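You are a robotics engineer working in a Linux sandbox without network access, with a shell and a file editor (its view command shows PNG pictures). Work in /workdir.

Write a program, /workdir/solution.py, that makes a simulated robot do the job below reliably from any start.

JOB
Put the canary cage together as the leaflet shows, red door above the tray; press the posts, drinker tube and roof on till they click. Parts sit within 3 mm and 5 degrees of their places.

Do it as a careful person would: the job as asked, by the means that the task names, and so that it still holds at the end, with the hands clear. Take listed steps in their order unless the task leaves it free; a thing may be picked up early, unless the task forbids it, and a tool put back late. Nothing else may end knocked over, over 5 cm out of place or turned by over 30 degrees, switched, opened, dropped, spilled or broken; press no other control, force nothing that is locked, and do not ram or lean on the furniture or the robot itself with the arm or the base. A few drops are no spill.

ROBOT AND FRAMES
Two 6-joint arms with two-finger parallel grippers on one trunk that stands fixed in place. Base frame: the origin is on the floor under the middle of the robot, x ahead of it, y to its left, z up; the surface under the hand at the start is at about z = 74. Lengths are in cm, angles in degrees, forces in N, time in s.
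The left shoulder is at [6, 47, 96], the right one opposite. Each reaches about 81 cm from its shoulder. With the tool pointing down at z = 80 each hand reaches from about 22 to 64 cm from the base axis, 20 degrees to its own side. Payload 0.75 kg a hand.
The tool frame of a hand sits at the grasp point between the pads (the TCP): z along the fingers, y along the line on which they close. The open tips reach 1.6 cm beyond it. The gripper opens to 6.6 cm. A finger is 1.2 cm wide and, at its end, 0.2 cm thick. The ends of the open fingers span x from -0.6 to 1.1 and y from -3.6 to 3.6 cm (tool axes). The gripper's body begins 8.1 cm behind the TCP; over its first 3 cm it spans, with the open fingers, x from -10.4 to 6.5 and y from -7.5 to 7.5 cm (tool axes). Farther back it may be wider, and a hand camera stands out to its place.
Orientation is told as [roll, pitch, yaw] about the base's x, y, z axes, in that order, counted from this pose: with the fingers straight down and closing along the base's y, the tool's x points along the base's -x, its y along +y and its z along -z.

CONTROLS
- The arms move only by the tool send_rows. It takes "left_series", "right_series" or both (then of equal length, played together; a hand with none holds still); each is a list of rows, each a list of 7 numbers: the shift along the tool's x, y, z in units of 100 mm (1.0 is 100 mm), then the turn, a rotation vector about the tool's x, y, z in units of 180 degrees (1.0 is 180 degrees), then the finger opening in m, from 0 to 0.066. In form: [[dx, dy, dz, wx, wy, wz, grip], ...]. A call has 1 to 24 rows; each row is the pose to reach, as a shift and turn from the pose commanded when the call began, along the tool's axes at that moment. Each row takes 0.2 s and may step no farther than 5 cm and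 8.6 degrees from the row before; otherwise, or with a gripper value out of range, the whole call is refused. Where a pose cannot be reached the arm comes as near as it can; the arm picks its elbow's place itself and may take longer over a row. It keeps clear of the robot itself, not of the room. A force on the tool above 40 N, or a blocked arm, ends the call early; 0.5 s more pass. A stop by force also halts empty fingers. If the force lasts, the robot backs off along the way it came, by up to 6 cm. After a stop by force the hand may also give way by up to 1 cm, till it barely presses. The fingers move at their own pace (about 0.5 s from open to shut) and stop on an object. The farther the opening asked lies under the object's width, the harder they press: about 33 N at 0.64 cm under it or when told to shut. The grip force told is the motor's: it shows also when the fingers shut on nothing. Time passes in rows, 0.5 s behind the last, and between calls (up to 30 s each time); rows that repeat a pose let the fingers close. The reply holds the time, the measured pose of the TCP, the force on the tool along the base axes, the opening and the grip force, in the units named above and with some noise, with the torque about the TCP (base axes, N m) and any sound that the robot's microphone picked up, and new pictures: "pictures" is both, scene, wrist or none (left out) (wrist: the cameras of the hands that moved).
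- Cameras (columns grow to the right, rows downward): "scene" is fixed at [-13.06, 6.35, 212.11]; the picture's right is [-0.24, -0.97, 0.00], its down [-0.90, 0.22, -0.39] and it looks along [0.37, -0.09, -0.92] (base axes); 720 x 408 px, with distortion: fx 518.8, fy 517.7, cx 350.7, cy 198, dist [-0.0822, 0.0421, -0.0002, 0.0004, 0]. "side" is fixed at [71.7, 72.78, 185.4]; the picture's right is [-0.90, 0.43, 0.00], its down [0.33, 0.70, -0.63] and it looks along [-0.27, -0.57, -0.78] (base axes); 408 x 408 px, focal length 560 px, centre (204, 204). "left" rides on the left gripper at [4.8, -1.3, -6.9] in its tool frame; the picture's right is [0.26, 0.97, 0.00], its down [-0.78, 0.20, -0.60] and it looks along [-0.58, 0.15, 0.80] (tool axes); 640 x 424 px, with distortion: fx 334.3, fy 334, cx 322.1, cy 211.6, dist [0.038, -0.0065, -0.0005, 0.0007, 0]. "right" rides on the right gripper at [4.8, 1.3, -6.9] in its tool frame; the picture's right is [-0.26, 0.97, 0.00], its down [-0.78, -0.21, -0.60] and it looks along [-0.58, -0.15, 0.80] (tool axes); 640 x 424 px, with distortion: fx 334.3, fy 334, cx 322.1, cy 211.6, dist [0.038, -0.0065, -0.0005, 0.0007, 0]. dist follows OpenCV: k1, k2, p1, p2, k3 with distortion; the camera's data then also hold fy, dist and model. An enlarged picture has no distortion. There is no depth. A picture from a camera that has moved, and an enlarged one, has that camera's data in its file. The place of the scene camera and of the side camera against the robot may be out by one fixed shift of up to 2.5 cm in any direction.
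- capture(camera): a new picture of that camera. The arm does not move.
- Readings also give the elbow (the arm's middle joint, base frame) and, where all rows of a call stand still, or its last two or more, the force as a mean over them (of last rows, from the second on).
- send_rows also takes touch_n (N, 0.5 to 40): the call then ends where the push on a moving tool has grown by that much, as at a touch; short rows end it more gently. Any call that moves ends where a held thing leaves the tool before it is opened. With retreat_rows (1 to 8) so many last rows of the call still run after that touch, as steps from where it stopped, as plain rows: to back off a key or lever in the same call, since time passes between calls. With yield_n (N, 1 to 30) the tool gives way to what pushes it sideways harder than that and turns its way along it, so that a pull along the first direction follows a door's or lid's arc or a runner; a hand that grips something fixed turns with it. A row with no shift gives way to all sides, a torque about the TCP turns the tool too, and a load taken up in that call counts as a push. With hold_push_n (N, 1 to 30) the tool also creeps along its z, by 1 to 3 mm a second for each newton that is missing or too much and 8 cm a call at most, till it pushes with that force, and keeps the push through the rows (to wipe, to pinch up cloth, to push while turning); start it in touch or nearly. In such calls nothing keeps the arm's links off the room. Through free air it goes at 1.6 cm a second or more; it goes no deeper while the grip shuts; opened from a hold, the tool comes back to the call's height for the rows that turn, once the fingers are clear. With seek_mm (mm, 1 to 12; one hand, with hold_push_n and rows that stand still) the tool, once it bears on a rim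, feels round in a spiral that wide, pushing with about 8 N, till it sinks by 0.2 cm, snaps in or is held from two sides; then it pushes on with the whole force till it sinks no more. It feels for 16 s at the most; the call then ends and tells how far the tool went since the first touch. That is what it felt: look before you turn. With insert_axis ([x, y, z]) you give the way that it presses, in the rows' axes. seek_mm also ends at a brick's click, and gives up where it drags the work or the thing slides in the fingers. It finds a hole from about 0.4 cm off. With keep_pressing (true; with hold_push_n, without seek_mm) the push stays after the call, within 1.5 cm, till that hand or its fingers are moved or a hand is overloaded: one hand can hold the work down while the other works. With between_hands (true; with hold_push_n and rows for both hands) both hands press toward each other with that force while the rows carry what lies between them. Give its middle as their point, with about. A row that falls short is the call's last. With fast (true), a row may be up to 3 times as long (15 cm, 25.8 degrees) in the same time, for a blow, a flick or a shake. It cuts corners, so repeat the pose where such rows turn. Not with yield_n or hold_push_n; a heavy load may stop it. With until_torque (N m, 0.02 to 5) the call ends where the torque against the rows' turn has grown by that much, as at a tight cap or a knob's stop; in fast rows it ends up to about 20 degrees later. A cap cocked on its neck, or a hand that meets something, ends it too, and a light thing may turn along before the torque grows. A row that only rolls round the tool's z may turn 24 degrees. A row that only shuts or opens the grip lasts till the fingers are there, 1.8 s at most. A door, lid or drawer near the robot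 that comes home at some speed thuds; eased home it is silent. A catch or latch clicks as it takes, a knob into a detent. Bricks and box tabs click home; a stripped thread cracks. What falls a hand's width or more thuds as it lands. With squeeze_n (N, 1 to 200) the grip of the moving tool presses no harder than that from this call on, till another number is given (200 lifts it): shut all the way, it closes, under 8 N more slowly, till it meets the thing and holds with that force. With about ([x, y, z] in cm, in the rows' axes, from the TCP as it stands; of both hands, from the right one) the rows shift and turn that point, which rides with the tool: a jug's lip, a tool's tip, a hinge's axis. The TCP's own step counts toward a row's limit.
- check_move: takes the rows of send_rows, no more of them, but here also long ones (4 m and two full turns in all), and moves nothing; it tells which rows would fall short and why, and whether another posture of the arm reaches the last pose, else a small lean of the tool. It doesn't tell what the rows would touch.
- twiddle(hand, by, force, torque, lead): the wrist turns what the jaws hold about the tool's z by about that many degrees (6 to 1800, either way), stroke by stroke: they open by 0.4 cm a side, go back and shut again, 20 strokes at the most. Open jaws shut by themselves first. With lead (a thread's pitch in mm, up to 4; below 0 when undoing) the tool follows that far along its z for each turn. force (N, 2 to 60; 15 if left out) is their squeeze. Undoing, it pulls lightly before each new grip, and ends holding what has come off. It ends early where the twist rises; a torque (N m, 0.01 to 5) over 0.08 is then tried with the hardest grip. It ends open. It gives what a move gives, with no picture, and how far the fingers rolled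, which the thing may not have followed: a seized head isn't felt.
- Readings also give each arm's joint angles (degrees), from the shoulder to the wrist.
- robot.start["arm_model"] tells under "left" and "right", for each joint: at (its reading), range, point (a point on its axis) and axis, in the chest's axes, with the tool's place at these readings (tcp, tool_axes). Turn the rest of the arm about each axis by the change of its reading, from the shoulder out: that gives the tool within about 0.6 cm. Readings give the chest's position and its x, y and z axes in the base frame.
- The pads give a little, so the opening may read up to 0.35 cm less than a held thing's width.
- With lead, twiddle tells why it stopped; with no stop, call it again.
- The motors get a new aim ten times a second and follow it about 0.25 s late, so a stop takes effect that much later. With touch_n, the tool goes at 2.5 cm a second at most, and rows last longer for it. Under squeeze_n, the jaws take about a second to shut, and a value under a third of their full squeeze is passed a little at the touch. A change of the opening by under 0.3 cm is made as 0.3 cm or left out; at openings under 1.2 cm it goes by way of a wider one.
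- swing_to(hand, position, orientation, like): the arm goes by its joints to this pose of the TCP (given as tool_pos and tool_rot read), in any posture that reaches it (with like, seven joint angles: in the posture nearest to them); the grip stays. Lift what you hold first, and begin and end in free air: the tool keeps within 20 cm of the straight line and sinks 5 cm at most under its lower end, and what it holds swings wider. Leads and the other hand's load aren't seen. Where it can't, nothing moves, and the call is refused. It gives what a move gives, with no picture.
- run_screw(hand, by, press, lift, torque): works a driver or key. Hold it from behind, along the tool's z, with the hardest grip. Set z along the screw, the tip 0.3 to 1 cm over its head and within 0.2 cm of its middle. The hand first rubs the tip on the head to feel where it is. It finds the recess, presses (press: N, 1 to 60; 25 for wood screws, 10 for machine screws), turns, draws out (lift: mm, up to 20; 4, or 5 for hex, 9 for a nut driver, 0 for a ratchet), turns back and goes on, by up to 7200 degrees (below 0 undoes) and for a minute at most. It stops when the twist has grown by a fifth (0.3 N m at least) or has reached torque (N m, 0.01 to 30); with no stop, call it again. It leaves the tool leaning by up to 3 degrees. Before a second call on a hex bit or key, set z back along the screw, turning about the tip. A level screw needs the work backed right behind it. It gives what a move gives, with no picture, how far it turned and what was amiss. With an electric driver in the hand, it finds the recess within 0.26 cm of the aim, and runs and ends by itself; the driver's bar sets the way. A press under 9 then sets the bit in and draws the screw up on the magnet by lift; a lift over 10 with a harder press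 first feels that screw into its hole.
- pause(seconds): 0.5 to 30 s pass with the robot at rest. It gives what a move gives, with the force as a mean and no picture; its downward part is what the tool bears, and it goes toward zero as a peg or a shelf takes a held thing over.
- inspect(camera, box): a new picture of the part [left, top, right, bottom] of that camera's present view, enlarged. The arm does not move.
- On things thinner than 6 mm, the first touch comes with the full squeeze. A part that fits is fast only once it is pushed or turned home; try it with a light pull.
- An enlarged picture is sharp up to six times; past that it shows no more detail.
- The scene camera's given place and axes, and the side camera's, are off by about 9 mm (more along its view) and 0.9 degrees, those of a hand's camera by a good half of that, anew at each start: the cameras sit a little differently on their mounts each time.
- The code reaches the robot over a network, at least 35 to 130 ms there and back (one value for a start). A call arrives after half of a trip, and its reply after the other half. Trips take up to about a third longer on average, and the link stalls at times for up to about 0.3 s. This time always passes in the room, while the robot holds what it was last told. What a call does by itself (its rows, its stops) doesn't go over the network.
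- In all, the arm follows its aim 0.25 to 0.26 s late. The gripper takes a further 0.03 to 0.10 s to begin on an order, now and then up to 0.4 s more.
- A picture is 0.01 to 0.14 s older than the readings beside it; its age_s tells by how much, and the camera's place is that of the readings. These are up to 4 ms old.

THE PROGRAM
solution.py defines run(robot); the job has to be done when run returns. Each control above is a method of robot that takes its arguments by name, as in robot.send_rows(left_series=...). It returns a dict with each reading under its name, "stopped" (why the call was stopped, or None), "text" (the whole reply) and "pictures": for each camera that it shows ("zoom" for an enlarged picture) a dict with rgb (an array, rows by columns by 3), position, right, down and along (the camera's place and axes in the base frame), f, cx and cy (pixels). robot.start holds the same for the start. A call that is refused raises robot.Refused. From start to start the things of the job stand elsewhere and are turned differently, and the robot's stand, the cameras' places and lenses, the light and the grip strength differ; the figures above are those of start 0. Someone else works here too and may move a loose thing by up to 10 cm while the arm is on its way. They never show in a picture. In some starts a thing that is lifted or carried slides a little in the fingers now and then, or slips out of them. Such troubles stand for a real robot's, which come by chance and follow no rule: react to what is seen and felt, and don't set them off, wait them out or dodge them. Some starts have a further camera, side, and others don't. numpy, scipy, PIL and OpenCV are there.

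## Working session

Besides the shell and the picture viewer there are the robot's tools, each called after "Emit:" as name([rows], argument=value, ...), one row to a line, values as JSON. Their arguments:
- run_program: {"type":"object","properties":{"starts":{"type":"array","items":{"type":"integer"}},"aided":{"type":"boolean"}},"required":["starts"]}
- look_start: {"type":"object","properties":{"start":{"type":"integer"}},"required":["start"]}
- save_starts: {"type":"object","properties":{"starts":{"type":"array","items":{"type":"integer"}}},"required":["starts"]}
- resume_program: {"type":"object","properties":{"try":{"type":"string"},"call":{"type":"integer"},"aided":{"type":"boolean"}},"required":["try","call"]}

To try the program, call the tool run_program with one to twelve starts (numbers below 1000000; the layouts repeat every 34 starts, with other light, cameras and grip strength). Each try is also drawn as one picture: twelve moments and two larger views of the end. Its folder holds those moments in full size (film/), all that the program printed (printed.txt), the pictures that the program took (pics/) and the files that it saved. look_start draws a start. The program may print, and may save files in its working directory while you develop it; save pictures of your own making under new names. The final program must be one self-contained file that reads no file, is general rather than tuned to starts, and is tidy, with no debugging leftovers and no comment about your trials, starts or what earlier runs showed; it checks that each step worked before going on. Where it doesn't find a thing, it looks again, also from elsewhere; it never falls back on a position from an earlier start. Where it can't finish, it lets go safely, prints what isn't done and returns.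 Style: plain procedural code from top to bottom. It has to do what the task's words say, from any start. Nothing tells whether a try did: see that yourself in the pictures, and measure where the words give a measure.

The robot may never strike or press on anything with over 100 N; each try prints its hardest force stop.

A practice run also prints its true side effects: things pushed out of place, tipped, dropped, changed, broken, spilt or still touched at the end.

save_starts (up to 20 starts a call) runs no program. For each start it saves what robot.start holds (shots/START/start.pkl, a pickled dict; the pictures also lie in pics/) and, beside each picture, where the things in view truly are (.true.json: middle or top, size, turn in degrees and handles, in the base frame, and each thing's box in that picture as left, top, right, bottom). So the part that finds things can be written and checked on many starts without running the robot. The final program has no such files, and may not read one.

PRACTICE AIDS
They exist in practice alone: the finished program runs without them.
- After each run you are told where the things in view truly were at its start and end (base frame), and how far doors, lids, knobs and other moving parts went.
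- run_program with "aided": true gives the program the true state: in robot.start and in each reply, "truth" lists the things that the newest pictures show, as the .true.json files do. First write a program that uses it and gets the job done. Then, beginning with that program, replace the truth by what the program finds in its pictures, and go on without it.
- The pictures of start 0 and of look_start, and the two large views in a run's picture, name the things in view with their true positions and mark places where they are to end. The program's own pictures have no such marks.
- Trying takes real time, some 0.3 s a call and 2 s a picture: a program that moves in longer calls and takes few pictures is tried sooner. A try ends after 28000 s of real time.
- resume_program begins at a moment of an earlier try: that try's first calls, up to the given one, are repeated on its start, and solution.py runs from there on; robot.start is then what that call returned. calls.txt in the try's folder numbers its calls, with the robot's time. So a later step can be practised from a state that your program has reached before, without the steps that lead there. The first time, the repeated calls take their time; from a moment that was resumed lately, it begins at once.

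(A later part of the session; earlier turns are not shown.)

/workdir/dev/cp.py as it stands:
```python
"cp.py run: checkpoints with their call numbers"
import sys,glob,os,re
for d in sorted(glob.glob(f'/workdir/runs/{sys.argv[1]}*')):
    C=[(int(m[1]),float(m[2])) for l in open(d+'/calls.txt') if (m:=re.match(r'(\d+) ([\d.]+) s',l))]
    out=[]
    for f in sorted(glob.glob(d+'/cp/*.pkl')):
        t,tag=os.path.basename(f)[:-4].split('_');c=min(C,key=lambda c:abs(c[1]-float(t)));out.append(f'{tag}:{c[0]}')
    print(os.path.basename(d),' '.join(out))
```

```bash
cd /workdir/dev; cat src/k_sites.py src/l_seat.py src/m_run.py; cat dv.py
```

```text
# ---------------------------------------------------------------- where the cage is built

SMALL = ("cuttlebone", "foot", "tube", "feeder 1", "feeder 2")
FLOOR_PLAN = surface_points([box((-11.4, 11.4), (-7.4, 7.4), (0, 1), GREEN)], 1.5)
TRAY_LANE = surface_points([box((-9, 9), (-24.5, -7.4), (0, 1), GREEN)], 1.5)


def loose(names):
    return [name for name in names if name in things and things[name]["shape"] and things[name]["parent"] is None]


def plan_of(name):
    """A thing, with all that is on it, as seen from above."""
    return cKDTree(np.vstack([apply(pose_of(kin), things[kin]["shape"]["cloud"]) for kin in family_of(name) if things[kin]["shape"]])[:, :2])


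def distance_to(name, points):
    return plan_of(name).query(points[:, :2])[0].min()


def on_table(points):
    cells = np.round((points[:, :2] - PLAN[0, 0, :2]) / CELL).astype(int)
    return state.table[cells[:, 0], cells[:, 1]].min() > 0.5


def site_for_cage():
    """The pose, door towards the robot, at which both arms reach best and least has to be moved out of the way."""
    options = []
    for x, y, yaw in itertools.product(range(32, 43, 2), range(-6, 7, 2), (-100, -90, -80)):
        pose = shift(x, y, TABLE) @ turn("z", yaw)
        floor = apply(pose, FLOOR_PLAN)
        cost = ((x - 35) / 3.5) ** 2 + ((y + 1) / 4) ** 2 + ((yaw + 90) / 15) ** 2 + 100 * (not on_table(floor))
        cost += sum(3 * max(wide - distance_to(name, floor), 0) ** 2
                    for name, wide in (("roof", 2.5), ("perch rack", 2.5), ("panel rack", 2.5), ("post rack", 3)))
        cost += sum((2.5 if name == "cuttlebone" else 0.7) * (distance_to(name, floor) < 7) for name in loose(SMALL))
        options.append((cost, len(options), pose))
    return min(options)[2]


def tray_pushes(base, out):
    """Ways for shut fingers to push the tray home by its knob, when it stands out by some cm."""
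    tools = [turn("z", aside) @ turn("x", tilt) @ DOWN @ turn("z", spin) @ shift(z=-1.5)
             for aside in (-30, 0, 30) for tilt in (0, 20, 40, 60) for spin in (0, 90, 180, 270)]
    tips = [shift(0, -11.5 - out, 4.5), shift(0, -11.5 - out, 1.3), shift(0, -9.3, 1.3)]
    return np.array([[base @ tip @ tool for tip in tips] for tool in tools])


def best_push(ways):
    """The cost, the hand and the way of the best push."""
    best = np.inf, None, None
    for hand in HANDS:
        costs, room = way_strain(hand, ways), {**close_room(hand, ways[0, 1, :3, 3], "tray"), "tight": 0}
        for k in np.argsort(costs):
            if costs[k] < best[0] and (cost := costs[k] + way_cost(hand, ways[k], 0.0, room)) < best[0]:
                best = cost, hand, ways[k]
    return best


def site_for_tray():
    """The pose of the base at which the grille can be laid in and the tray slid in with least ado."""
    now, parts = pose_of("base"), loose(("grille", "tray"))
    holds = {(name, hand): holds_on(hand, name) for name in parts for hand in HANDS}
    options = []
    for pose in [now] + [shift(x, y, TABLE) @ turn("z", yaw) for x, y, yaw in
                         itertools.product(range(30, 49, 3), range(-18, 13, 3), range(120, 271, 15))]:
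        cost = 0 if pose is now else 2 + gap(now, pose)[0] / 20 + gap(now, pose)[1] / 200 + abs(wrap(yaw_of(pose) + 90)) / 200
        floor, both = apply(pose, FLOOR_PLAN), apply(pose, np.vstack([FLOOR_PLAN, TRAY_LANE]))
        if pose is now or on_table(both):
            options.append((cost + min(way_strain(hand, tray_pushes(pose, 8.2)).min() for hand in HANDS), len(options), pose, floor, both))
    clouds = {name: plan_of(name) for name in loose(things) if name != "base"}
    best, kept = (np.inf, None), {name: thing.copy() for name, thing in things.items()}
    for cost, _, pose, floor, both in sorted(options):
        if cost > best[0] - 0.5:
            break
        near = {name: cloud.query((floor if name in parts else both)[:, :2])[0].min() for name, cloud in clouds.items()}
        if pose is not now and min(near[name] for name in near if name not in SMALL) < 1.5:
            continue
        things["base"]["pose"] = pose
        for name in near:
            if name in SMALL and near[name] < 3:
                cost += 2.5 if name == "cuttlebone" else 0.5
                forget(name)
        cost += best_push(tray_pushes(pose, 8.2))[0]
        for name in parts:
            routes = pose @ routes_to(name, SEATS[name][0])
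            cost += cost < best[0] and min([9] + [found[0] for hand in HANDS for found in seatings(hand, name, routes, holds[name, hand])])
        best = min(best, (cost, pose), key=lambda option: option[0])
        for name, thing in kept.items():
            things[name].update(thing)
    log("tray site cost", best[0])
    if best[1] is None:
        raise Trouble("there is no room to slide the tray in")
    return best[1]


def make_room(points, wide, keep_free):
    """Sets aside the small parts that stand near some points."""
    for name in loose(SMALL):
        if distance_to(name, points) < wide:
            fetch(name, None, keep_free)


def move_base(site, keep_free):
    if gap(site, pose_of("base"))[0] > 1.5 or gap(site, pose_of("base"))[1] > 6:
        hand, _ = fetch("base", routes_to("base", site), keep_free, None)
        put_down(hand, "base", site)


# ---------------------------------------------------------------- seating a part
# A job names a part, its hand and its seat; a step is a pose of the part against that seat.

# The points of a part that have to meet their place, how much each axis of the seat matters, and how closely (cm).
FITS = {"grille": ([(x, y, 0) for x in (-8.9, 8.9) for y in (-5.1, 5.1)], (1, 1, 0.5), 0.13),
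        "tray": ([(-8.3, 7.4, 0.7), (8.3, 7.4, 0.7)], (0.8, 0.3, 1), 0.1), "post": ([(0, 0, -1.7)], (1, 1, 0.4), 0.06),
        "clip panel": ([(-9.5, 0, 0), (9.5, 0, 0)], (1, 1, 0.3), 0.1), "door panel": ([(-9.5, 0, 0), (9.5, 0, 0)], (1, 1, 0.3), 0.1),
        "end panel": ([(-5.5, 0, 0), (5.5, 0, 0)], (1, 1, 0.3), 0.1), "perch": ([(0, -5.6, 0), (0, 5.6, 0)], (0.6, 1, 0.4), 0.1),
        "cuttlebone": ([(0, 0, -3.5)], (0.6, 1, 0.4), 0.1), "foot": ([(0, 2.1, 1.6), (0, 3.8, 3)], (1, 1, 0.6), 0.08),
        "feeder": ([(-1.6, 1.7, 3), (1.6, 1.7, 3)], (1, 1, 0.5), 0.09), "tube": ([(0, 0, 0)], (1, 1, 0.4), 0.06),
        "roof": ([(x, y, 0) for x in (-10, 10) for y in (-6, 6)], (1, 1, 0.4), 0.08)}


def tool_for(job, step):
    return pose_of("base") @ job.seat @ step @ job.twin @ inv(things[job.name]["pose"])


def step_of(job):
    return inv(pose_of("base") @ job.seat) @ pose_of(job.name) @ inv(job.twin)


def lead(job, step, pace=1.0, free=False):
    """Takes the part to a step. Gives how far from it the part's tips stay, along the seat's axes."""
    if not slide(job.hand, tool_for(job, step), pace, free=free):
        raise Trouble(f"the {job.kind} was stopped")
    tips = FITS[job.kind][0]
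    miss = (apply(step_of(job), tips) - apply(step, tips)).mean(0)
    log("  lead", step[:3, 3], "miss", miss, "force", arms[job.hand]["force"], "width", arms[job.hand]["width"], true_error(job.name))
    return miss


def guides_at(spots):
    """The parts of the cage that are near some spots."""
    return [name for name in family_of("base")[1:] if name not in ("tray", "grille")
            and cKDTree(apply(pose_of(name), things[name]["shape"]["cloud"])).query(spots)[0].min() < 3.5] + ["base"]


def line_up(job, step):
    """Sees how the held part lies against the cage, and brings it closely to a step."""
    tips, weights, tolerance = FITS[job.kind]
    axes = np.diag(weights) @ (pose_of("base") @ job.seat)[:3, :3].T
    spots = apply(pose_of(job.name) @ inv(job.twin), tips)
    guides = guides_at(apply(pose_of("base") @ job.seat @ step, tips))
    radius = norm(spots - spots.mean(0), axis=1).max() * 0.7 + 5
    seen = measure([job.name, *guides], "base", spots, radius, tolerance, [OTHER[job.hand]], axes, 5)
    if False in seen[job.name] and True not in seen[job.name]:
        raise Trouble(f"the {job.kind} is not seen in the hand")
    lead(job, step, free=True)
    settle(job.hand, tool_for(job, step), 1.2 * tolerance, apply(things[job.name]["pose"] @ inv(job.twin), tips), axes)


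def clicked():
    return "snap" in state.heard or "click" in state.heard


def press_home(job):
    """Presses the part straight down, harder each time, till it clicks."""
    state.heard = ""
    for force in (14, 21, 27, 33):
        path = line_to(job.hand, tool_for(job, shift()), 0.4)
        give = give_for(job.hand, np.array([0, 0, -force]), (pose_of("base") @ job.seat)[:3, 3])
        done = follow(job.hand, path + path[-1:] * 2, False, give, 2)
        log("  press", force, step_of(job)[:3, 3], "force", arms[job.hand]["force"], state.heard)
        if clicked() or not done:
            break
    follow(job.hand, [joints_now(job.hand)] * 2, False)
    return clicked()


def enter(job, above, inside):
    """Lines the part up over an opening and lowers it in; where it meets the rim, it goes up and looks again."""
    for _ in range(4):
        line_up(job, above)
        if lead(job, inside, 0.3)[2] < 0.45:
            return
        lead(job, shift(z=0.5) @ above)
        loosen(job.name, 0.15, 1.5)
        loosen("base", (0.15, 0.15, 0), (0, 0, 0.6))
    raise Trouble(f"the {job.kind} does not go in")


def lay_grille(job):
    """One corner goes in first and into the base's corner, which guides the edges as the grille is levelled."""
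    def cornered(inset, z, roll, pitch):
        return shift(8.9 - inset, 5.1 - inset, z) @ turn("y", pitch) @ turn("x", -roll) @ shift(-8.9, -5.1)

    lead(job, cornered(0.35, 3.4, 7, 5), free=True)
    line_up(job, cornered(0.35, 2.6, 7, 5))
    for step in (cornered(0.35, 1.35, 7, 5), cornered(-0.2, 1.35, 7, 5), cornered(-0.17, 1.3, 0, 5), cornered(-0.13, 1.1, 0, 0)):
        lead(job, step, 0.3)
    lead(job, shift(0.05, 0.05, -0.1), 0.4)


def start_tray(job):
    lead(job, shift(0, -13.6, 0.9), free=True)
    line_up(job, shift(0, -13.1, 0.17))
    lead(job, shift(0, -11, 0.15), 0.4)
    lead(job, shift(0, -8.2, -0.15), 0.6)


def push_tray():
    """Pushes the tray in with shut fingers, till the base gives way a little."""
    out = SEATS["tray"][0][1, 3] - things["tray"]["pose"][1, 3]
    _, hand, way = best_push(tray_pushes(pose_of("base"), out))
    if hand is None:
        raise Trouble("the tray's knob is out of reach")
    way = inv(pose_of("base")) @ way
    reserve(hand, pose_of("base") @ way)
    arms[hand]["grip"] = 0.0
    go_to(hand, pose_of("base") @ way[0])
    glance(hand, "base")
    for tool, pace in ((way[1], 1.0), (way[2], 0.7), (shift(0, -1.5, 0.5) @ way[2], 1.0), (shift(0, -2.5, 4) @ way[2], 1.5)):
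        slide(hand, pose_of("base") @ tool, pace, free=False)
    arms[hand]["needs"] = []
    loosen("base", (0.4, 0.5, 0), (0, 0, 2))
    put_thing("tray", "base", SEATS["tray"][0] @ shift(y=-0.1), spread((0.08, 0.25, 0.05), 0.3))


def set_post(job):
    enter(job, shift(z=2.1), shift(z=0.8))
    return press_home(job)


def slide_panel(job):
    enter(job, shift(z=15.6), shift(z=12.8))
    lead(job, shift(z=-0.2), 1.0)


def lower_into_cage(job):
    line_up(job, job.way[0])
    for step in job.way[1:-2]:
        lead(job, step, 1.0, free=True)
    line_up(job, job.way[-2])
    lead(job, job.way[-1], 0.4)


def hang(job):
    line_up(job, job.way[0])
    lead(job, job.way[1], 0.4)
    lead(job, shift(z=-0.1), 0.3)


def press_tube(job):
    enter(job, shift(z=1.2), shift(z=0.3))
    return press_home(job)


def press_roof(job):
    enter(job, shift(z=1.5), shift(z=0.4))
    return press_home(job)


SEATING = {"grille": lay_grille, "tray": start_tray, "post": set_post, "clip panel": slide_panel, "door panel": slide_panel,
           "end panel": slide_panel, "perch": lower_into_cage, "cuttlebone": lower_into_cage, "foot": hang, "feeder": hang,
           "tube": press_tube, "roof": press_roof}


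def is_seated(job):
    """Looks whether a part that has been let go sits in its place."""
    shape = SHAPES[job.kind]
    spots = apply(pose_of(job.name), [shape["corners"].min(0), shape["corners"].max(0)])
    seen = measure([job.name, *guides_at(spots)], "base", spots, size_of(job.name) + 1, 0.14, HANDS)
    step = step_of(job)
    off = norm(apply(step, middle_of(shape)) - middle_of(shape)), gap(step, np.eye(4))[1]
    log("seated?", job.name, seen[job.name], untwist(step) * [1, 1, 1, 57, 57, 57], true_error(job.name))
    return True in seen[job.name] and off[0] < 0.27 and off[1] < 4.5


def fit(name, seat, keep_free):
    kind = kind_of(name)
    hand, route = fetch(name, routes_to(kind, seat), keep_free)
    twin = inv(seat @ WAYS[kind][0][-1]) @ route[-1]
    job = SimpleNamespace(name=name, kind=kind, hand=hand, seat=seat, twin=twin, way=inv(seat) @ route @ inv(twin))
    checkpoint("held " + name)
    reserve(hand, [tool_for(job, step) for step in job.way])
    go_to(hand, tool_for(job, job.way[0]))
    loosen("base", (0.05, 0.05, 0), (0, 0, 0.2))
    sight(take_picture(hand), "base")
    SEATING[kind](job)
    loosen("base", (0.15, 0.15, 0), (0, 0, 0.6))
    put_thing(name, "base", route[-1] if kind == "tray" else seat @ twin, spread(0.25, 2, shift(*middle_of(SHAPES[kind]))))
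    let_go(hand, name)
    if kind == "tray":
        push_tray()
    if not is_seated(job):
        raise Trouble(f"the {kind} is not in its place")
    if kind == "post":
        put_thing(name, "base", seat @ twin, spread(0.02, 0.15))


# ---------------------------------------------------------------- the job

def get_ready():
    for hand in HANDS:
        take_aim(hand)
        run_path(hand, [raised(joints_now(hand), 15), rest_angles(hand)])
    missing = survey()
    for hand in HANDS:
        calibrate(hand)
        park(hand)
    for name in missing:
        find(name)
    state.site = site_for_cage()
    state.keep_free = apply(state.site, FLOOR_PLAN)


def stand_for_tray():
    site = site_for_tray()
    log("tray site", site[:3, 3], yaw_of(site), "cage site", state.site[:3, 3], yaw_of(state.site))
    needed = apply(site, np.vstack([FLOOR_PLAN, TRAY_LANE]))
    state.keep_free = np.vstack([needed, apply(state.site, FLOOR_PLAN)])
    make_room(needed, 3, state.keep_free)
    move_base(site, state.keep_free)


def close_tray():
    for _ in range(3):
        loosen("tray", (0, 0.6, 0), 0)
        knob = apply(pose_of("tray"), [(0, -6.4, 1)])
        measure(["tray", "base"], "base", knob, 11, 0.07, HANDS, pose_of("base")[:3, 1:2].T)
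        out = SEATS["tray"][0][1, 3] - things["tray"]["pose"][1, 3]
        log("tray out", out, true_error("tray"))
        if out < 0.17:
            return
        push_tray()
    raise Trouble("the tray is not home")


def stand_for_cage():
    state.site = site_for_cage()
    state.keep_free = apply(state.site, FLOOR_PLAN)
    make_room(state.keep_free, 7, np.vstack([state.keep_free, apply(pose_of("base"), FLOOR_PLAN)]))
    move_base(state.site, state.keep_free)
    close_tray()


def fit_next(kind):
    """Fits one more part of a kind: the seat that is hardest to reach comes first, with the part that suits it best."""
    names = [name for name in things if kind_of(name) == kind and things[name]["parent"] != "base"]
    taken = [things[name]["pose"][:3, 3] for name in things if kind_of(name) == kind and things[name]["parent"] == "base"]
    seats = [seat for seat in SEATS[kind] if all(norm(seat[:3, 3] - place) > 3 for place in taken)]
    names = [name for name in names if holder_of(name)] or names
    seat = max(seats, key=lambda seat: (pose_of("base") @ seat)[0, 3])
    if len(names) > 1:
        routes = pose_of("base") @ routes_to(kind, seat)
        names.sort(key=lambda name: plan_for(name, routes, state.keep_free, np.inf)["cost"])
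    fit(names[0], seat, state.keep_free)


STEPS = ["ready", "tray site", "grille", "tray", "cage site", *["post"] * 4, "clip panel", "door panel", "end panel", "end panel",
         "perch", "perch", "cuttlebone", "foot", "feeder", "feeder", "tube", "roof"]


def do_step(step):
    {"ready": get_ready, "tray site": stand_for_tray, "cage site": stand_for_cage}.get(step, lambda: fit_next(step))()
"""dev helpers on top of the source parts"""
import sys,glob,pickle,json,time,os
sys.path.insert(0,'/workdir/dev')
import numpy as np
DEV=dict(n=0,truth=None,show=True,shots=[])
def log(*a): print(('%6.1f'%DEV.get('t',0)),*a)
def show(pic,name,shape,pose,others,share):
    if not DEV['show']: return
    DEV['n']+=1;os.makedirs('ov',exist_ok=True)
    im=overlay(pic,[(shape,pose)],others);cv2.putText(im,'%s %.2f t%.0f'%(name,share,DEV.get('t',0)),(3,im.shape[0]-6),0,.5,(0,0,255),1)
    cv2.imwrite('ov/%03d.jpg'%DEV['n'],im)
for _f in sorted(glob.glob('/workdir/dev/src/[a-z]_*.py')):
    exec(compile(open(_f).read(),_f,'exec'),globals())
np.set_printoptions(precision=2,suppress=True,linewidth=170)
_note=note
def note(reply):
    DEV['t']=reply.get('t',DEV.get('t',0))
    if reply.get('truth'): DEV['truth']=reply['truth']
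    DEV['reply']=reply
    return _note(reply)
def overlay(pic,bodies,others=(),sc=1.0,crop=None,gain=1):
    im=np.clip(pic['rgb'][:,:,::-1]*gain,0,255).astype('u1').copy()
    if sc!=1: im=cv2.resize(im,None,fx=sc,fy=sc,interpolation=cv2.INTER_CUBIC)
    for k,(shape,pose) in enumerate(bodies):
        m=edge_marks(pic,shape,pose,list(others)+[b for j,b in enumerate(bodies) if j!=k],most=1500)
        if not len(m['own']): continue
        px=(project(pic,apply(pose,m['point']))+.5)*sc
        for (u,v),s,c in zip(px,m['same'],m['own']):
            cv2.circle(im,(int(u),int(v)),0 if sc<1.5 else 1,(255,0,255) if s.all() else (0,255,255) if c not in(YELLOW,WHITE,WOOD) else (255,0,0),-1)
    if crop is not None: im=im[int(crop[1]*sc):int(crop[3]*sc),int(crop[0]*sc):int(crop[2]*sc)]
    return im
def sheet(ims,cols,name='/workdir/dev/o.png',labels=None):
    H=max(i.shape[0] for i in ims);W=max(i.shape[1] for i in ims)
    ims=[cv2.copyMakeBorder(i,0,H-i.shape[0],0,W-i.shape[1],0) for i in ims]
    for k,i in enumerate(ims): cv2.putText(i,str(labels[k] if labels else k),(3,14),0,0.5,(0,0,255),1)
    while len(ims)%cols: ims.append(np.zeros_like(ims[0]))
    cv2.imwrite(name,np.vstack([np.hstack(ims[r:r+cols]) for r in range(0,len(ims),cols)]))
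def truth_pose(t,z=None):
    return shift(t['centre'][0],t['centre'][1],t['foot_top_z'][0] if z is None else z)@turn('z',t['yaw'])
def record(camera,focus,radius,tag):
    "a picture kept with the camera's believed pose"
    pic=take_picture(camera,focus,radius);shot=next(iter(DEV['reply']['pictures'].values()))
    DEV['shots'].append(dict(tag=tag,shot=shot,eye=pose_of(camera+' camera'),truth=DEV['truth'],tools={h:pose_of(h) for h in HANDS},widths={h:arms[h]['width'] for h in HANDS}))
    return pic
def fit_dims(build,dims,free,views,pose,spans=(6,4,3,3),cov=None,sig=0.3,eye=(0.06,0.15)):
    """views: [pic, pose of the thing's parent in the camera, extra dims]; fits dims and one pose, and a small error for each view"""
    dims=dict(dims);d0=dict(dims);prior=pose.copy();cov=spread(.5,3) if cov is None else cov;n=len(free)
    loc=[np.eye(4) for v in views]
    for span in spans:
        cache={}
        def get(extra):
            k=tuple(sorted(extra.items()))
            if k not in cache:
                sh=build({**dims,**extra});D=[]
                for f in free:
                    a=build({**dims,**extra,f:dims[f]+0.002})
                    key=lambda s:np.c_[s['point'],s['na']*3,s['nb']*3]
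                    key2=lambda s:np.c_[s['point'],s['nb']*3,s['na']*3]
                    tr=cKDTree(np.vstack([key(a),key2(a)]));dd,ii=tr.query(key(sh));ii%=len(a['point'])
                    d=(a['point'][ii]-sh['point']);d-=sh['along']*np.sum(d*sh['along'],1)[:,None];d[norm(d,axis=1)>0.02]=0
                    D.append(d/0.002)
                cache[k]=sh,D
            return cache[k]
        N=n+6+6*len(views);rows=[];shares=[]
        for i,(pic,par,ex) in enumerate(views):
            sh,D=get(ex);P=par@pose@loc[i]
            m=edge_marks(pic,sh,P,ex.get('others',()) if 0 else pic.get('others',()),most=1000)
            if len(m['own'])<10: shares.append(0);continue
            px,J=slopes(pic,P,m);where,suit=edge_finds(pic,m,px,span)
            A=np.zeros((len(J),N));A[:,n:n+6]=J;A[:,n+6+6*i:n+12+6*i]=J
            for k,d in enumerate(D): A[:,k]=np.sum(J[:,:3]*d[m['index']],1)
            rows.append((A,where,suit,mark_weights(pic,P,m)*8));shares.append((suit*np.exp(-.5*(where/1.5)**2)).max(1).mean())
        A,where,suit,w=(np.concatenate(r) for r in zip(*rows))
        from scipy.linalg import block_diag
        W=block_diag(np.eye(n)/sig**2,inv(cov),*[inv(spread(*eye))]*len(views))
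        off=np.r_[[dims[k]-d0[k] for k in free],untwist(inv(prior)@pose),np.concatenate([untwist(l) for l in loc])];x=np.zeros(N)
        for width in np.geomspace(span/2,max(1,span/4),6):
            miss=where-(A@x)[:,None];vote=suit*np.exp(-.5*(miss/width)**2);vote/=vote.sum(1,keepdims=True)+.15
            H=(A.T*w*vote.sum(1))@A+W;x+=np.linalg.solve(H,A.T@(w*(vote*miss).sum(1))-W@(off+x))
        for k,s in zip(free,x): dims[k]+=s
        pose=pose@twist(x[n:n+6]);loc=[l@twist(x[n+6+6*i:n+12+6*i]) for i,l in enumerate(loc)]
    print(' '.join(f'{k}={dims[k]:.3f}({s:.3f})' for k,s in zip(free,np.sqrt(np.diag(inv(H))))),'shares',np.round(shares,2))
    return dims,pose,[v[1]@pose@l for v,l in zip(views,loc)]
NAMES={'cage base':'base','dirt tray':'tray','floor grille':'grille','seed feeder':'feeder','drinker foot':'foot','corner post':'post'}
def errors(truth,only=None):
    "belief against truth: bbox centres and yaw"
    out=[]
    for t in truth:
        k=NAMES.get(t['name'],t['name']);c=[n for n in things if kind_of(n)==k and things[n]['shape']]
        if only and k not in only: continue
        if not c: out.append(k+' MISSING');continue
        e={n:apply(pose_of(n),middle_of(things[n]['shape']))-t['centre'] for n in c};n=min(e,key=lambda n:norm(e[n]))
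        out.append('%s %.1f,%.1f,%.1f/%.0f'%(n[:4],*e[n],wrap(yaw_of(pose_of(n))-t['yaw'],{'post':90,'grille':180,'cuttlebone':180,'perch':180,'end panel':180}.get(k,360))))
    return ' '.join(out)
def dump(f='state.pkl'):
    th={n:{**t,'shape':bool(t['shape'])} for n,t in things.items()}
    pickle.dump(dict(things=th,arms=arms,state={k:v for k,v in vars(state).items() if k!='robot'},truth=DEV['truth']),open(f,'wb'))
def restore(f,robot=None):
    D=pickle.load(open(f,'rb'));things.clear();arms.clear();arms.update(D['arms']);vars(state).update(D['state']);state.robot=robot;DEV['truth']=D['truth']
    things.update({n:{**t,'shape':SHAPES[kind_of(n)] if t['shape'] else None} for n,t in D['things'].items()})
_take_picture=take_picture
def take_picture(camera,focus=None,radius=None):
    pic=_take_picture(camera,focus,radius)
    if DEV['show']:
        os.makedirs('st',exist_ok=True);shot=dict(next(iter(DEV['reply']['pictures'].values())))
        shot['rgb']=cv2.imencode('.jpg',shot['rgb'],[cv2.IMWRITE_JPEG_QUALITY,97,cv2.IMWRITE_JPEG_SAMPLING_FACTOR,cv2.IMWRITE_JPEG_SAMPLING_FACTOR_444])[1]
        state.shot=shot,camera;dump('st/%07.1f.pkl'%DEV['t']);del state.shot
    return pic
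def replay(run,t):
    "state and picture nearest to time t"
    F=glob.glob(f'/workdir/runs/{run}*/st/*.pkl');restore(min(F,key=lambda f:abs(float(os.path.basename(f)[:-4])-t)))
    shot,camera=state.shot;DEV['show']=False
    return {**prepare({**shot,'rgb':cv2.imdecode(shot['rgb'],1)}),'camera':camera+' camera'}
def checkpoint(tag):
    os.makedirs('cp',exist_ok=True);r={'t':DEV['t']};state.key=np.r_[r['t'],np.degrees(0),arms['left']['read'],arms['right']['read']]
    dump('cp/%07.1f_%s.pkl'%(r['t'],tag.replace(' ','')));log('== checkpoint',tag,'cpu %.0f'%time.process_time())
def resume(robot):
    t=robot.start['t'];F=[f for f in glob.glob('/workdir/runs/*/cp/*.pkl') if abs(float(os.path.basename(f).split('_')[0])-t)<1.5]
    def d(f):
        k=pickle.load(open(f,'rb'))['state']['key'];return abs(k[0]-t)+sum(np.abs(k[2+6*i:8+6*i]-solve_joints(h,read_tool(robot.start,h))).max() for i,h in enumerate(HANDS))
    f=min(F,key=d);restore(f,robot);log('resumed',f,d(f));note(robot.start)
def dev_run(robot,until=99):
    import traceback
    sys.stdout=open('out.txt','w',buffering=1)
    if robot.start['t']>0.01: resume(robot)
    else: begin(robot);state.done=0
    try:
        while state.done<min(until,len(STEPS)):
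            log('STEP',state.done,STEPS[state.done]);do_step(STEPS[state.done]);state.done+=1;checkpoint('s%d'%state.done)
            if DEV['truth']: log('errors',errors(DEV['truth']))
    except Exception:
        traceback.print_exc(file=sys.stdout);dump('fail.pkl')
    sys.stdout=sys.__stdout__;print('done',state.done)
def true_error(name):
    "belief minus truth of a part's middle against the base, in the base's axes"
    tr=DEV['reply'].get('truth') or DEV['truth'] or []
    b=[t for t in tr if t['name']=='cage base'];c=[t for t in tr if NAMES.get(t['name'],t['name']).replace('drinker ','').replace('cage ','')==kind_of(name)]
    if not b or not c: return ''
    B=pose_of('base');mine=centre_of(name)-centre_of('base');e=min([mine-np.subtract(t['centre'],b[0]['centre']) for t in c],key=norm)
    return 'ERR '+str(e@B[:3,:3])
```

```bash
cd /workdir/dev; cat lg.sh; ./lg.sh 022 "STEP 4" "settle|sight|wider|votes" | cut -c1-190 | tail -150; python cp.py 022; cat ../solution.py; cat dry.py
```

```text
#!/bin/bash
# lg.sh run from-regex [exclude]
d=$(ls -d /workdir/runs/$1* | head -1)
awk -v p="$2" '$0~p{f=1} f' $d/out.txt | grep -vE "^    [a-z{~^]|^    +[~^]|Traceback|votes|${3:-zzzz}" | sed -E 's/np\.(float64|int64)\(([^)]*)\)/\2/g; s/([0-9]\.[0-9]{2})[0-9]+/\1/g; s/ +/ /g; s/ camera//; s/File "\/workdir\/dev\/(src\/)?//' | cut -c1-${W:-170}
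 254.3 STEP 4 cage site
 254.3 plan base {'cost': 0.35, 'hand': 'left', 'hold': 0.3, 'route': 0}
 267.6 measure base doubt 0.12 {'base': []}
 270.2 grip left base width 2.16 of 2.20 off [ 0.07 0.01 -0.07 -0.22 0.1 -0.17]
 271.4 plan base {'cost': 0.0, 'hand': 'left', 'hold': 0.0, 'route': 0}
 285.9 measure tray doubt 0.03 {'tray': [True], 'base': [True]}
 285.9 tray out 0.06 ERR [-0.04 0.03 -0.1 ]
 285.9 == checkpoint s5 cpu 10
 285.9 errors base -0.2,-0.2,0.0/-0 tray -0.2,-0.2,-0.1/-1 gril -0.4,-0.2,0.0/-0 door 0.2,-0.1,0.0/0 clip 0.3,-0.1,0.0/0 end 0.3,-0.1,0.0/0 end 0.2,-0.1,0.1/0 perc -0.1,-
 285.9 STEP 5 post
 285.9 plan post 1 {'cost': 0.48, 'hand': 'right', 'hold': 0.5, 'route': 1}
 301.0 measure post 1 doubt 0.13 {'post 1': []}
 303.8 grip right post 1 width 1.68 of 1.80 off [ 0.06 0.01 -0.05 0.06 -0.03 0.28]
 305.2 plan post 1 {'cost': 0.0, 'hand': 'right', 'hold': 0.0, 'route': 1}
 305.2 == checkpoint held post 1 cpu 17
 320.7 measure post 1 doubt 0.05 {'post 1': [True, True], 'base': [True, True]}
 322.2 lead [0. 0. 2.1] miss [-0.13 -0.23 0.12] force [-5.1 -6.2 0.9] width 1.68 ERR [ -6.7 -16.31 4.61]
 324.6 lead [0. 0. 0.8] miss [-0.03 -0.02 0.02] force [1.6 2. 2.7] width 1.68 ERR [ -6.58 -16.09 3.21]
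 326.6 press 14 [ 0.05 -0.1 0.14] force [-1.6 -0.5 11.2] 
 328.1 press 21 [ 0.02 -0.07 0.02] force [ 5. 6.1 16.5] heard: snap
 331.9 measure post 1 doubt 0.08 {'post 1': [True, True, True, True], 'base': [True, True]}
 331.9 seated? post 1 [True, True, True, True] [ 0.03 -0. -0.05 -0.01 -0.12 -0.05] ERR [ -6.54 -16.21 2.33]
 331.9 == checkpoint s6 cpu 27
 331.9 errors base 0.1,-0.1,0.0/-0 tray 0.1,-0.0,-0.1/-0 gril -0.1,-0.1,0.0/-0 door 0.2,-0.1,0.0/0 clip 0.2,-0.1,0.0/0 end 0.2,-0.1,0.0/0 end 0.2,-0.1,0.1/0 perc -0.1,-0.
 331.9 STEP 6 post
 331.9 plan post 2 {'cost': 0.48, 'hand': 'right', 'hold': 0.5, 'route': 0}
 345.2 measure post 2 doubt 0.12 {'post 2': []}
 348.6 grip right post 2 width 1.69 of 1.80 off [-0. -0.08 0.04 -0.23 0.07 -0.47]
 350.0 plan post 2 {'cost': 0.0, 'hand': 'right', 'hold': 0.0, 'route': 0}
 350.0 == checkpoint held post 2 cpu 32
 378.1 measure post 2 doubt 0.05 {'post 2': [True, True, True, True, True], 'base': [True, False, True, True, True]}
 379.7 lead [0. 0. 2.1] miss [-0.14 0.05 -0.03] force [-2.9 -3.9 1.5] width 1.68 ERR [ 0.04 -0.1 0.01]
 383.6 lead [0. 0. 0.8] miss [-0.01 0.16 0.16] force [1.1 1.8 1.5] width 1.68 ERR [ 0.02 -0.01 0. ]
 385.6 press 14 [ 0.05 -0.11 -0.12] force [-2.7 -3.3 11.9] heard: snap
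 389.0 measure post 2 doubt 0.11 {'post 2': [True, True, True, True], 'base': [True, True]}
 389.0 seated? post 2 [True, True, True, True] [-0.03 0.01 -0.12 -0.09 -0.09 -0.32] ERR [-0.02 -0.02 -0.08]
 389.0 == checkpoint s7 cpu 48
 389.0 errors base 0.0,-0.1,0.0/-0 tray 0.0,-0.0,-0.1/-0 gril -0.2,-0.1,0.0/-0 door 0.2,-0.1,0.0/0 clip 0.2,-0.1,0.0/0 end 0.2,-0.1,0.0/0 end 0.2,-0.1,0.1/0 perc -0.2,-0.
 389.0 STEP 7 post
 389.0 plan post 3 {'cost': 0.63, 'hand': 'right', 'hold': 0.6, 'route': 0}
 409.6 measure post 3 doubt 0.15 {'post 3': []}
 413.0 grip right post 3 width 1.69 of 1.80 off [-0.1 0.06 0.03 -0.3 0.04 0.27]
 414.4 plan post 3 {'cost': 0.0, 'hand': 'right', 'hold': 0.0, 'route': 0}
 414.4 == checkpoint held post 3 cpu 53
 439.5 measure post 3 doubt 0.04 {'post 3': [True, True, True], 'base': [False, True, True]}
 440.9 lead [0. 0. 2.1] miss [-0.14 -0.06 -0.07] force [1. 0.2 1.8] width 1.68 ERR [0.02 0.06 0.05]
 446.6 lead [0. 0. 0.8] miss [-0.06 0.07 0.12] force [-0.3 0.8 2.1] width 1.68 ERR [0.02 0.08 0.04]
 448.6 press 14 [0. 0.02 0.08] force [ 0. -1. 11.6] 
 450.1 press 21 [-0.02 0.01 -0.03] force [-0.7 -4.4 17.9] heard: snap
 453.8 measure post 3 doubt 0.10 {'post 3': [True, True, True, True], 'base': [True, True]}
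 453.8 seated? post 3 [True, True, True, True] [ 0. -0.29 -0.11 -1.19 0.15 0.43] ERR [-0.03 -0.1 -0.1 ]
 453.8 == checkpoint s8 cpu 65
 453.8 errors base 0.0,0.0,0.0/-0 tray 0.1,0.1,-0.1/-1 gril -0.2,0.0,0.0/-0 door 0.2,-0.1,0.0/0 clip 0.2,-0.1,0.0/0 end 0.2,-0.0,0.0/0 end 0.2,-0.1,0.0/0 perc -0.2,-0.1,-
 453.8 STEP 8 post
 453.8 plan post 4 {'cost': 0.79, 'hand': 'left', 'hold': 0.8, 'route': 0}
 477.2 measure post 4 doubt 0.08 {'post 4': [True]}
 480.6 grip left post 4 width 1.69 of 1.80 off [-0.08 0.01 0.02 0.05 -0.25 -0.19]
 482.0 plan post 4 {'cost': 0.01, 'hand': 'left', 'hold': 0.0, 'route': 0}
 482.0 == checkpoint held post 4 cpu 70
 488.5 measure post 4 doubt 0.05 {'post 4': [True, True], 'base': [True, True]}
 493.2 lead [0. 0. 2.1] miss [-0.05 0.11 -0.06] force [ 0.6 -1.7 2.1] width 1.69 ERR [ 0.12 -0.03 0.07]
 498.8 lead [0. 0. 0.8] miss [0.15 0.05 0.21] force [ 0.6 -1.5 3. ] width 1.69 ERR [0.13 0.03 0.14]
 500.8 press 14 [-0.1 -0.13 0.12] force [-0.5 1.3 12.8] 
 502.4 press 21 [-0.13 -0.12 0.02] force [ 3.2 -3.7 16.1] heard: snap
 506.0 measure post 4 doubt 0.08 {'post 4': [True, True, True, True], 'base': [True, True]}
 506.0 seated? post 4 [True, True, True, True] [ 0.02 -0.02 0.1 0.13 -0.06 -0.38] ERR [-0.05 -0.15 0.13]
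 506.0 == checkpoint s9 cpu 80
 506.0 errors base -0.0,-0.1,0.0/-1 tray -0.0,0.0,-0.1/-1 gril -0.3,-0.0,0.1/-1 door 0.1,-0.1,0.0/0 clip 0.2,-0.2,0.0/0 end 0.2,-0.1,0.0/0 end 0.2,-0.1,0.0/0 perc -0.2,-0
 506.0 STEP 9 clip panel
 506.0 plan clip panel {'cost': 0.32, 'hand': 'left', 'hold': 0.3, 'route': 0}
 524.4 measure clip panel doubt 0.12 {'clip panel': []}
 529.4 grip left clip panel width 0.34 of 0.40 off [ 0.08 -0.05 -0.04 0.04 0.01 0.22]
 530.8 plan clip panel {'cost': 0.0, 'hand': 'left', 'hold': 0.0, 'route': 0}
 530.8 == checkpoint held clip panel cpu 84
 536.1 measure clip panel doubt 0.09 {'clip panel': [True], 'post 1': [True], 'post 2': [True], 'base': [True]}
 539.4 lead [ 0. 0. 15.6] miss [ 0.04 -0.05 -0.23] force [ 7.1 -9.5 1.3] width 0.34 ERR [ 0.02 0.05 -0.09]
 541.8 lead [ 0. 0. 12.8] miss [ 0. -0.15 0.04] force [ 5. -4.6 1.5] width 0.34 ERR [ 0.03 0.03 -0.02]
 545.1 lead [ 0. 0. -0.2] miss [-0.04 -0.16 0.18] force [1.2 0.4 3.7] width 0.34 ERR [ 0.07 0.16 -0.08]
 547.7 measure clip panel doubt 0.08 {'clip panel': [True, True, True, True], 'post 1': [True, True], 'post 2': [True, True], 'base': [True, True]}
 547.7 seated? clip panel [True, True, True, True] [-0. 0.03 -0.09 0.18 -0.35 0.06] ERR [ 0.1 0.03 -0.04]
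 547.7 == checkpoint s10 cpu 94
 547.7 errors base -0.0,-0.0,0.0/-1 tray 0.0,0.0,-0.1/-1 gril -0.2,-0.0,0.1/-1 door 0.2,-0.1,0.0/0 clip 0.0,-0.1,-0.0/-1 end 0.2,-0.1,0.0/0 end 0.2,-0.1,0.1/0 perc -0.2,-
 547.7 STEP 10 door panel
 547.7 plan door panel {'cost': 0.27, 'hand': 'left', 'hold': 0.3, 'route': 0}
 564.3 measure door panel doubt 0.14 {'door panel': []}
 567.6 grip left door panel width 0.34 of 0.40 off [ 0.07 -0.01 0.06 0.14 -0.16 -0. ]
 569.0 plan door panel {'cost': 0.0, 'hand': 'left', 'hold': 0.0, 'route': 0}
 569.0 == checkpoint held door panel cpu 97
 581.5 measure door panel doubt 0.06 {'door panel': [True, True], 'post 3': [True, True], 'post 4': [True, True], 'base': [True, True]}
 583.3 lead [ 0. 0. 15.6] miss [ 0.02 -0.1 -0.12] force [ 4.3 -8.4 2. ] width 0.34 ERR [ 0.06 -0.14 0.1 ]
 586.7 lead [ 0. 0. 12.8] miss [ 0.15 -0.11 0.32] force [ 0.7 -1.3 2.2] width 0.34 ERR [ 0.02 -0.14 0.05]
 590.1 lead [ 0. 0. -0.2] miss [0.03 0.08 0.29] force [ 0.6 -1.4 4.9] width 0.34 ERR [-0. -0.04 0.12]
 592.7 measure door panel doubt 0.09 {'door panel': [True, True, True, True], 'post 3': [True, None], 'post 4': [True, True], 'base': [True, True]}
 592.7 seated? door panel [True, True, True, True] [-0.06 -0.08 0.1 -0.2 0.28 0.46] ERR [-0.03 -0.17 0.12]
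 592.7 == checkpoint s11 cpu 111
 592.7 errors base -0.1,-0.1,0.0/-1 tray -0.0,-0.1,-0.1/-1 gril -0.3,-0.0,0.0/-1 door -0.2,-0.1,0.1/-0 clip -0.0,-0.2,-0.0/-1 end 0.2,-0.1,0.1/-0 end 0.1,-0.2,0.1/-0 perc
 592.7 STEP 11 end panel
 592.7 plan end panel 1 {'cost': 0.21, 'hand': 'left', 'hold': 0.2, 'route': 0}
 610.2 measure end panel 1 doubt 0.10 {'end panel 1': [True]}
 613.5 grip left end panel 1 width 0.32 of 0.40 off [ 0.07 0.11 -0.03 -0.17 -0.26 0.12]
 614.9 plan end panel 1 {'cost': 0.0, 'hand': 'left', 'hold': 0.0, 'route': 0}
 614.9 == checkpoint held end panel 1 cpu 117
 620.6 measure end panel 1 doubt 0.07 {'end panel 1': [True], 'post 1': [True], 'post 3': [True], 'door panel': [True], 'clip panel': [True], 'base': [True]}
 624.7 lead [ 0. 0. 15.6] miss [ 0.09 0.02 -0.02] force [ 4.7 -8.4 3.2] width 0.31 ERR [-0. 0.02 0.01]
 627.3 lead [ 0. 0. 12.8] miss [-0.1 0.07 0.17] force [ 4.8 -8.2 2. ] width 0.31 ERR [ 0.02 0.08 -0. ]
 630.6 lead [ 0. 0. -0.2] miss [-0.08 0.23 0.23] force [ 0.1 -1.9 8.7] width 0.32 ERR [0.03 0.17 0.05]
 633.2 measure end panel 1 doubt 0.06 {'end panel 1': [True, True, True, True], 'post 1': [True, None], 'post 3': [True, True], 'door panel': [True, True], 'clip panel': 
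 633.2 seated? end panel 1 [True, True, True, True] [ 0.06 0.06 0.05 0.2 -0.09 0.29] ERR [0.03 0.06 0.08]
 633.2 == checkpoint s12 cpu 133
 633.2 errors base -0.0,-0.1,0.0/-1 tray -0.0,-0.1,-0.1/-1 gril -0.3,-0.0,0.1/-1 door -0.2,-0.1,0.1/-0 clip -0.3,-0.1,-0.1/-1 end 0.0,-0.1,0.1/-0 end 0.1,-0.2,0.1/-0 perc
 633.2 STEP 12 end panel
 633.2 plan end panel 2 {'cost': 4.50, 'hand': 'left', 'hold': 1.6, 'stop': array([39.2, 3.3, 96. ]), 'new hold': 0.2}
 656.7 measure end panel 2 doubt 0.08 {'end panel 2': [True, True]}
 660.9 grip left end panel 2 width 0.31 of 0.40 off [-0.06 -0.01 0.02 0.04 0.01 0.09]
 662.3 plan end panel 2 {'cost': 2.81, 'hand': 'left', 'hold': 0.0, 'stop': array([40.2, 2.7, 96. ]), 'new hold': 0.2}
 681.4 measure end panel 2 doubt 0.10 {'end panel 2': [True]}
 684.2 grip right end panel 2 width 0.31 of 0.40 off [-0.05 0.01 0.08 -0.02 -0.13 -0.17]
 686.8 plan end panel 2 {'cost': 0.0, 'hand': 'right', 'hold': 0.0, 'route': 1}
 686.8 == checkpoint held end panel 2 cpu 144
 699.4 measure end panel 2 doubt 0.07 {'end panel 2': [True], 'post 2': [True], 'post 4': [False], 'door panel': [True], 'clip panel': [True], 'base': [True]}
 703.9 lead [ 0. 0. 15.6] miss [-0.19 0.21 -0.1 ] force [3.7 7. 3.1] width 0.31 ERR [-0.12 -0.01 -0.16]
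 708.2 lead [ 0. 0. 12.8] miss [ 0.09 -0. 0.11] force [2.4 3.1 1.4] width 0.31 ERR [-0.11 -0.07 -0.15]
 711.6 lead [ 0. 0. -0.2] miss [ 0.05 -0.11 0.17] force [1. 1. 2.5] width 0.31 ERR [ 0.06 0. -0.19]
 725.3 measure end panel 2 doubt 0.07 {'end panel 2': [True, True, True, True], 'post 2': [None, False], 'post 4': [None, True], 'door panel': [True, True], 'clip panel':
 725.3 seated? end panel 2 [True, True, True, True] [-0.06 0.03 0.07 0.03 0.18 -0.23] ERR [-0.03 -0.2 0.11]
 725.3 == checkpoint s13 cpu 162
 725.3 errors base 0.0,-0.3,0.0/-1 tray 0.0,-0.2,-0.1/-1 gril -0.2,-0.2,0.0/-1 door -0.1,-0.1,0.1/-1 clip -0.0,-0.3,0.1/-1 end 0.1,-0.2,0.1/-1 end -0.2,-0.2,0.1/-0 perc -
022_start3 s5:143 heldpost1:151 s6:166 heldpost2:175 s7:197 heldpost3:207 s8:229 heldpost4:241 s9:258 heldclippanel:270 s10:279 helddoorpanel:289 s11:301 heldendpanel1:310 s12:319 heldendpanel2:341 s13:355
import sys
sys.path.insert(0, '/workdir/dev')
from dv import *
def run(robot):
    dev_run(robot, 13)
"kinematic dry run of the whole job with a perfect robot and no pictures"
import dv,traceback
from dv import *
class Fake:
    class Refused(Exception): pass
    def __init__(s): s.t=0;s.q={h:arms[h]['read'].copy() for h in HANDS};s.w={h:6.6 for h in HANDS};s.next=0
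    def reply(s):
        r={'t':s.t,'stopped':None,'text':'heard: snap'}
        for h in HANDS:
            p=tool_at(h,s.q[h])@DOWN;sg=np.where([1,0,0,1,0,1],-1 if h=='left' else 1,1)
            r.update({h+'_tool_pos':p[:3,3],h+'_tool_rot':Rotation.from_matrix(p[:3,:3]).as_euler('xyz',degrees=True),h+'_joint angles':np.insert(s.q[h]*sg,2,0),h+'_gripper_width':s.w[h],h+'_ft_force':[0,0,0]})
        return r
    def swing_to(s,**k): return s.reply()
def follow(hand,path,free=True,press=None,hold=0,**o):
    r=state.robot;r.q[hand]=path[-1]-arms[hand]['offset'];arms[hand]['flex']*=0;r.t+=.2*len(path)+.8;r.w[hand]=arms[hand]['span'] if arms[hand]['holds'] else arms[hand]['grip'];note(r.reply());return True
def set_grip(hand,width,rows=3,**o):
    r=state.robot;r.w[hand]=sys._getframe(1).f_locals['width'] if width==0 else width;arms[hand]['grip']=width;r.t+=1.5;note(r.reply())
def measure(names,*a,**k): return {n:[True] for n in names}
dv.follow=follow;dv.set_grip=set_grip;dv.measure=measure;dv.sight=lambda *a,**k:True;dv.take_picture=lambda *a,**k:None;dv.checkpoint=lambda t:None
def truth_of(s):
    tr=[]
    for cam in('scene','side','left','right'):
        f=f'/workdir/shots/{s}/pics/000_{cam}.true.json'
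        if os.path.exists(f):
            t2=json.load(open(f));t2=t2 if isinstance(t2,list) else t2['things']
            tr+=[t for t in t2 if not any(t['name']==u['name'] and norm(np.subtract(t['centre'],u['centre']))<.5 for u in tr)]
    return tr
def load(s):
    restore(glob.glob('/workdir/runs/017_start0/cp/*')[0]);tr=truth_of(s);by=lambda n:[t for t in tr if t['name']==n];cov=spread(.1,.5)
    rng=np.random.default_rng(s)
    for h in HANDS: arms[h]['offset']=rng.normal(size=6)*[1,.5,.5,2,2,2]
    def put(n,t): put_thing(n,None,shift(*t['centre'])@turn('z',t['yaw'])@shift(*-middle_of(SHAPES[kind_of(n)])),cov)
    for n,k in(('base','cage base'),('tray','dirt tray'),('grille','floor grille'),('cuttlebone','cuttlebone'),('foot','drinker foot')): put(n,by(k)[0])
    for i,t in enumerate(by('seed feeder')): put(f'feeder {i+1}',t)
    d=by('door panel')[0];put_thing('panel rack',None,shift(*d['centre'][:2],74)@turn('z',d['yaw'])@shift(0,-.7,0),cov)
    p=by('perch');put_thing('perch rack',None,shift(*np.mean([t['centre'][:2] for t in p],0),74)@turn('z',p[0]['yaw']),cov)
    p=by('corner post');a,b=np.array(p[0]['centre']),np.array(p[1]['centre']);u=(b-a)/norm(b-a)
    put_thing('post rack',None,shift(*(a+7.5*u)[:2],74)@turn('z',np.degrees(np.arctan2(u[1],u[0]))-90),cov)
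    for r in RACKED:
        for n,pl in RACKED[r].items(): put_thing(n,r,pl,cov)
    F=glob.glob(f'/workdir/runs/*_start{s}/cp/*_s1.pkl');known={}
    if F: D=pickle.load(open(F[0],'rb'));known={n:D['things'][n]['pose'] for n in('roof','tube')}
    for n,lo,hi in(('roof',(50,-45),(58,-30)),('tube',(22,-15),(30,12))):
        if n in known: put_thing(n,None,known[n],cov);continue
        best=[]
        for _ in range(150):
            things[n]['pose']=P=shift(*rng.uniform(lo,hi),74)@turn('z',rng.uniform(0,360) if n=='tube' else rng.normal(-90,8))@rests_of(n)[0]
            pts=apply(P,SHAPES[n]['cloud']);dd=min(distance_to(o,pts) for o in loose(things) if o!=n);best.append((min(dd,3.5),-len(best),P))
            if dd>3.5: break
        things[n]['pose']=max(best)[2]
    state.table[:]=9;state.clutter=np.zeros((0,3))
    state.robot=Fake();note(state.robot.reply());state.site=site_for_cage();state.keep_free=apply(state.site,FLOOR_PLAN);state.done=1
if __name__=='__main__':
    out=sys.stdout;os.makedirs('dry',exist_ok=True)
    for s in map(int,sys.argv[1].split(',')):
        sys.stdout=open(f'dry/{s}.txt','w',buffering=1);t0=time.process_time();load(s);fails=[]
        for k in range(1,len(STEPS)):
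            log('STEP',k,STEPS[k],'cpu %.0f'%(time.process_time()-t0));dump(f'dry/{s}_{k}.pkl')
            try: do_step(STEPS[k])
            except Exception as e: dump(f'dry/{s}_f.pkl');traceback.print_exc(file=sys.stdout);fails.append(f'{k} {STEPS[k]}: {e}');break
        txt=open(f'dry/{s}.txt').read()
        print(s,'cpu %.0f t %.0f'%(time.process_time()-t0,state.robot.t),'grips',txt.count(' grip '),fails,file=out,flush=True)
```

```bash
cd /workdir; sed -i 's/dev_run(robot, 13)/dev_run(robot, 99)/' solution.py; cd dev; tail -12 dry/0.txt | cut -c1-200; cat why.py
```

```text
  File "/workdir/dev/src/m_run.py", line 67, in <lambda>
    {"ready": get_ready, "tray site": stand_for_tray, "cage site": stand_for_cage}.get(step, lambda: fit_next(step))()
                                                                                                     ~~~~~~~~^^^^^^
  File "/workdir/dev/src/m_run.py", line 59, in fit_next
    fit(names[0], seat, state.keep_free)
    ~~~^^^^^^^^^^^^^^^^^^^^^^^^^^^^^^^^^
  File "/workdir/dev/src/l_seat.py", line 173, in fit
    hand, route = fetch(name, routes_to(kind, seat), keep_free)
                  ~~~~~^^^^^^^^^^^^^^^^^^^^^^^^^^^^^^^^^^^^^^^^
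  File "/workdir/dev/src/j_hands.py", line 136, in fetch
    raise Trouble(f"the arms can't bring the {kind_of(name)} to its place")
dv.Trouble: the arms can't bring the feeder to its place
"why.py state kind: what the planner has for a kind"
from dry import *
def why(name,routes):
    every=grasps_of(kind_of(name))
    for h in HANDS:
        H=holds_on(h,name);P=pose_of(name);G=np.array([g[1] for g in every])
        reach=(way_strain(h,np.stack([P@G,lift_of(name,P)@G],1))<np.inf).sum()
        S=seatings(h,name,routes,every,24);D=seatings(h,name,routes,H)
        print(name,P[:3,3],h,'reach',reach,'holds',len(H),H and round(H[0][0],1),'seat grasps',len(S),S and round(S[0][0],1),'direct',D and round(D[0][0],1))
if __name__=='__main__':
    restore(sys.argv[1]);state.robot=Fake();kind=sys.argv[2]
    taken=[things[n]['pose'][:3,3] for n in things if kind_of(n)==kind and things[n]['parent']=='base']
    for seat in SEATS[kind]:
        if any(norm(seat[:3,3]-p)<3 for p in taken): continue
        print('seat',(pose_of('base')@seat)[:3,3])
        for n in things:
            if kind_of(n)==kind and things[n]['parent']!='base': why(n,pose_of('base')@routes_to(kind,seat))
```

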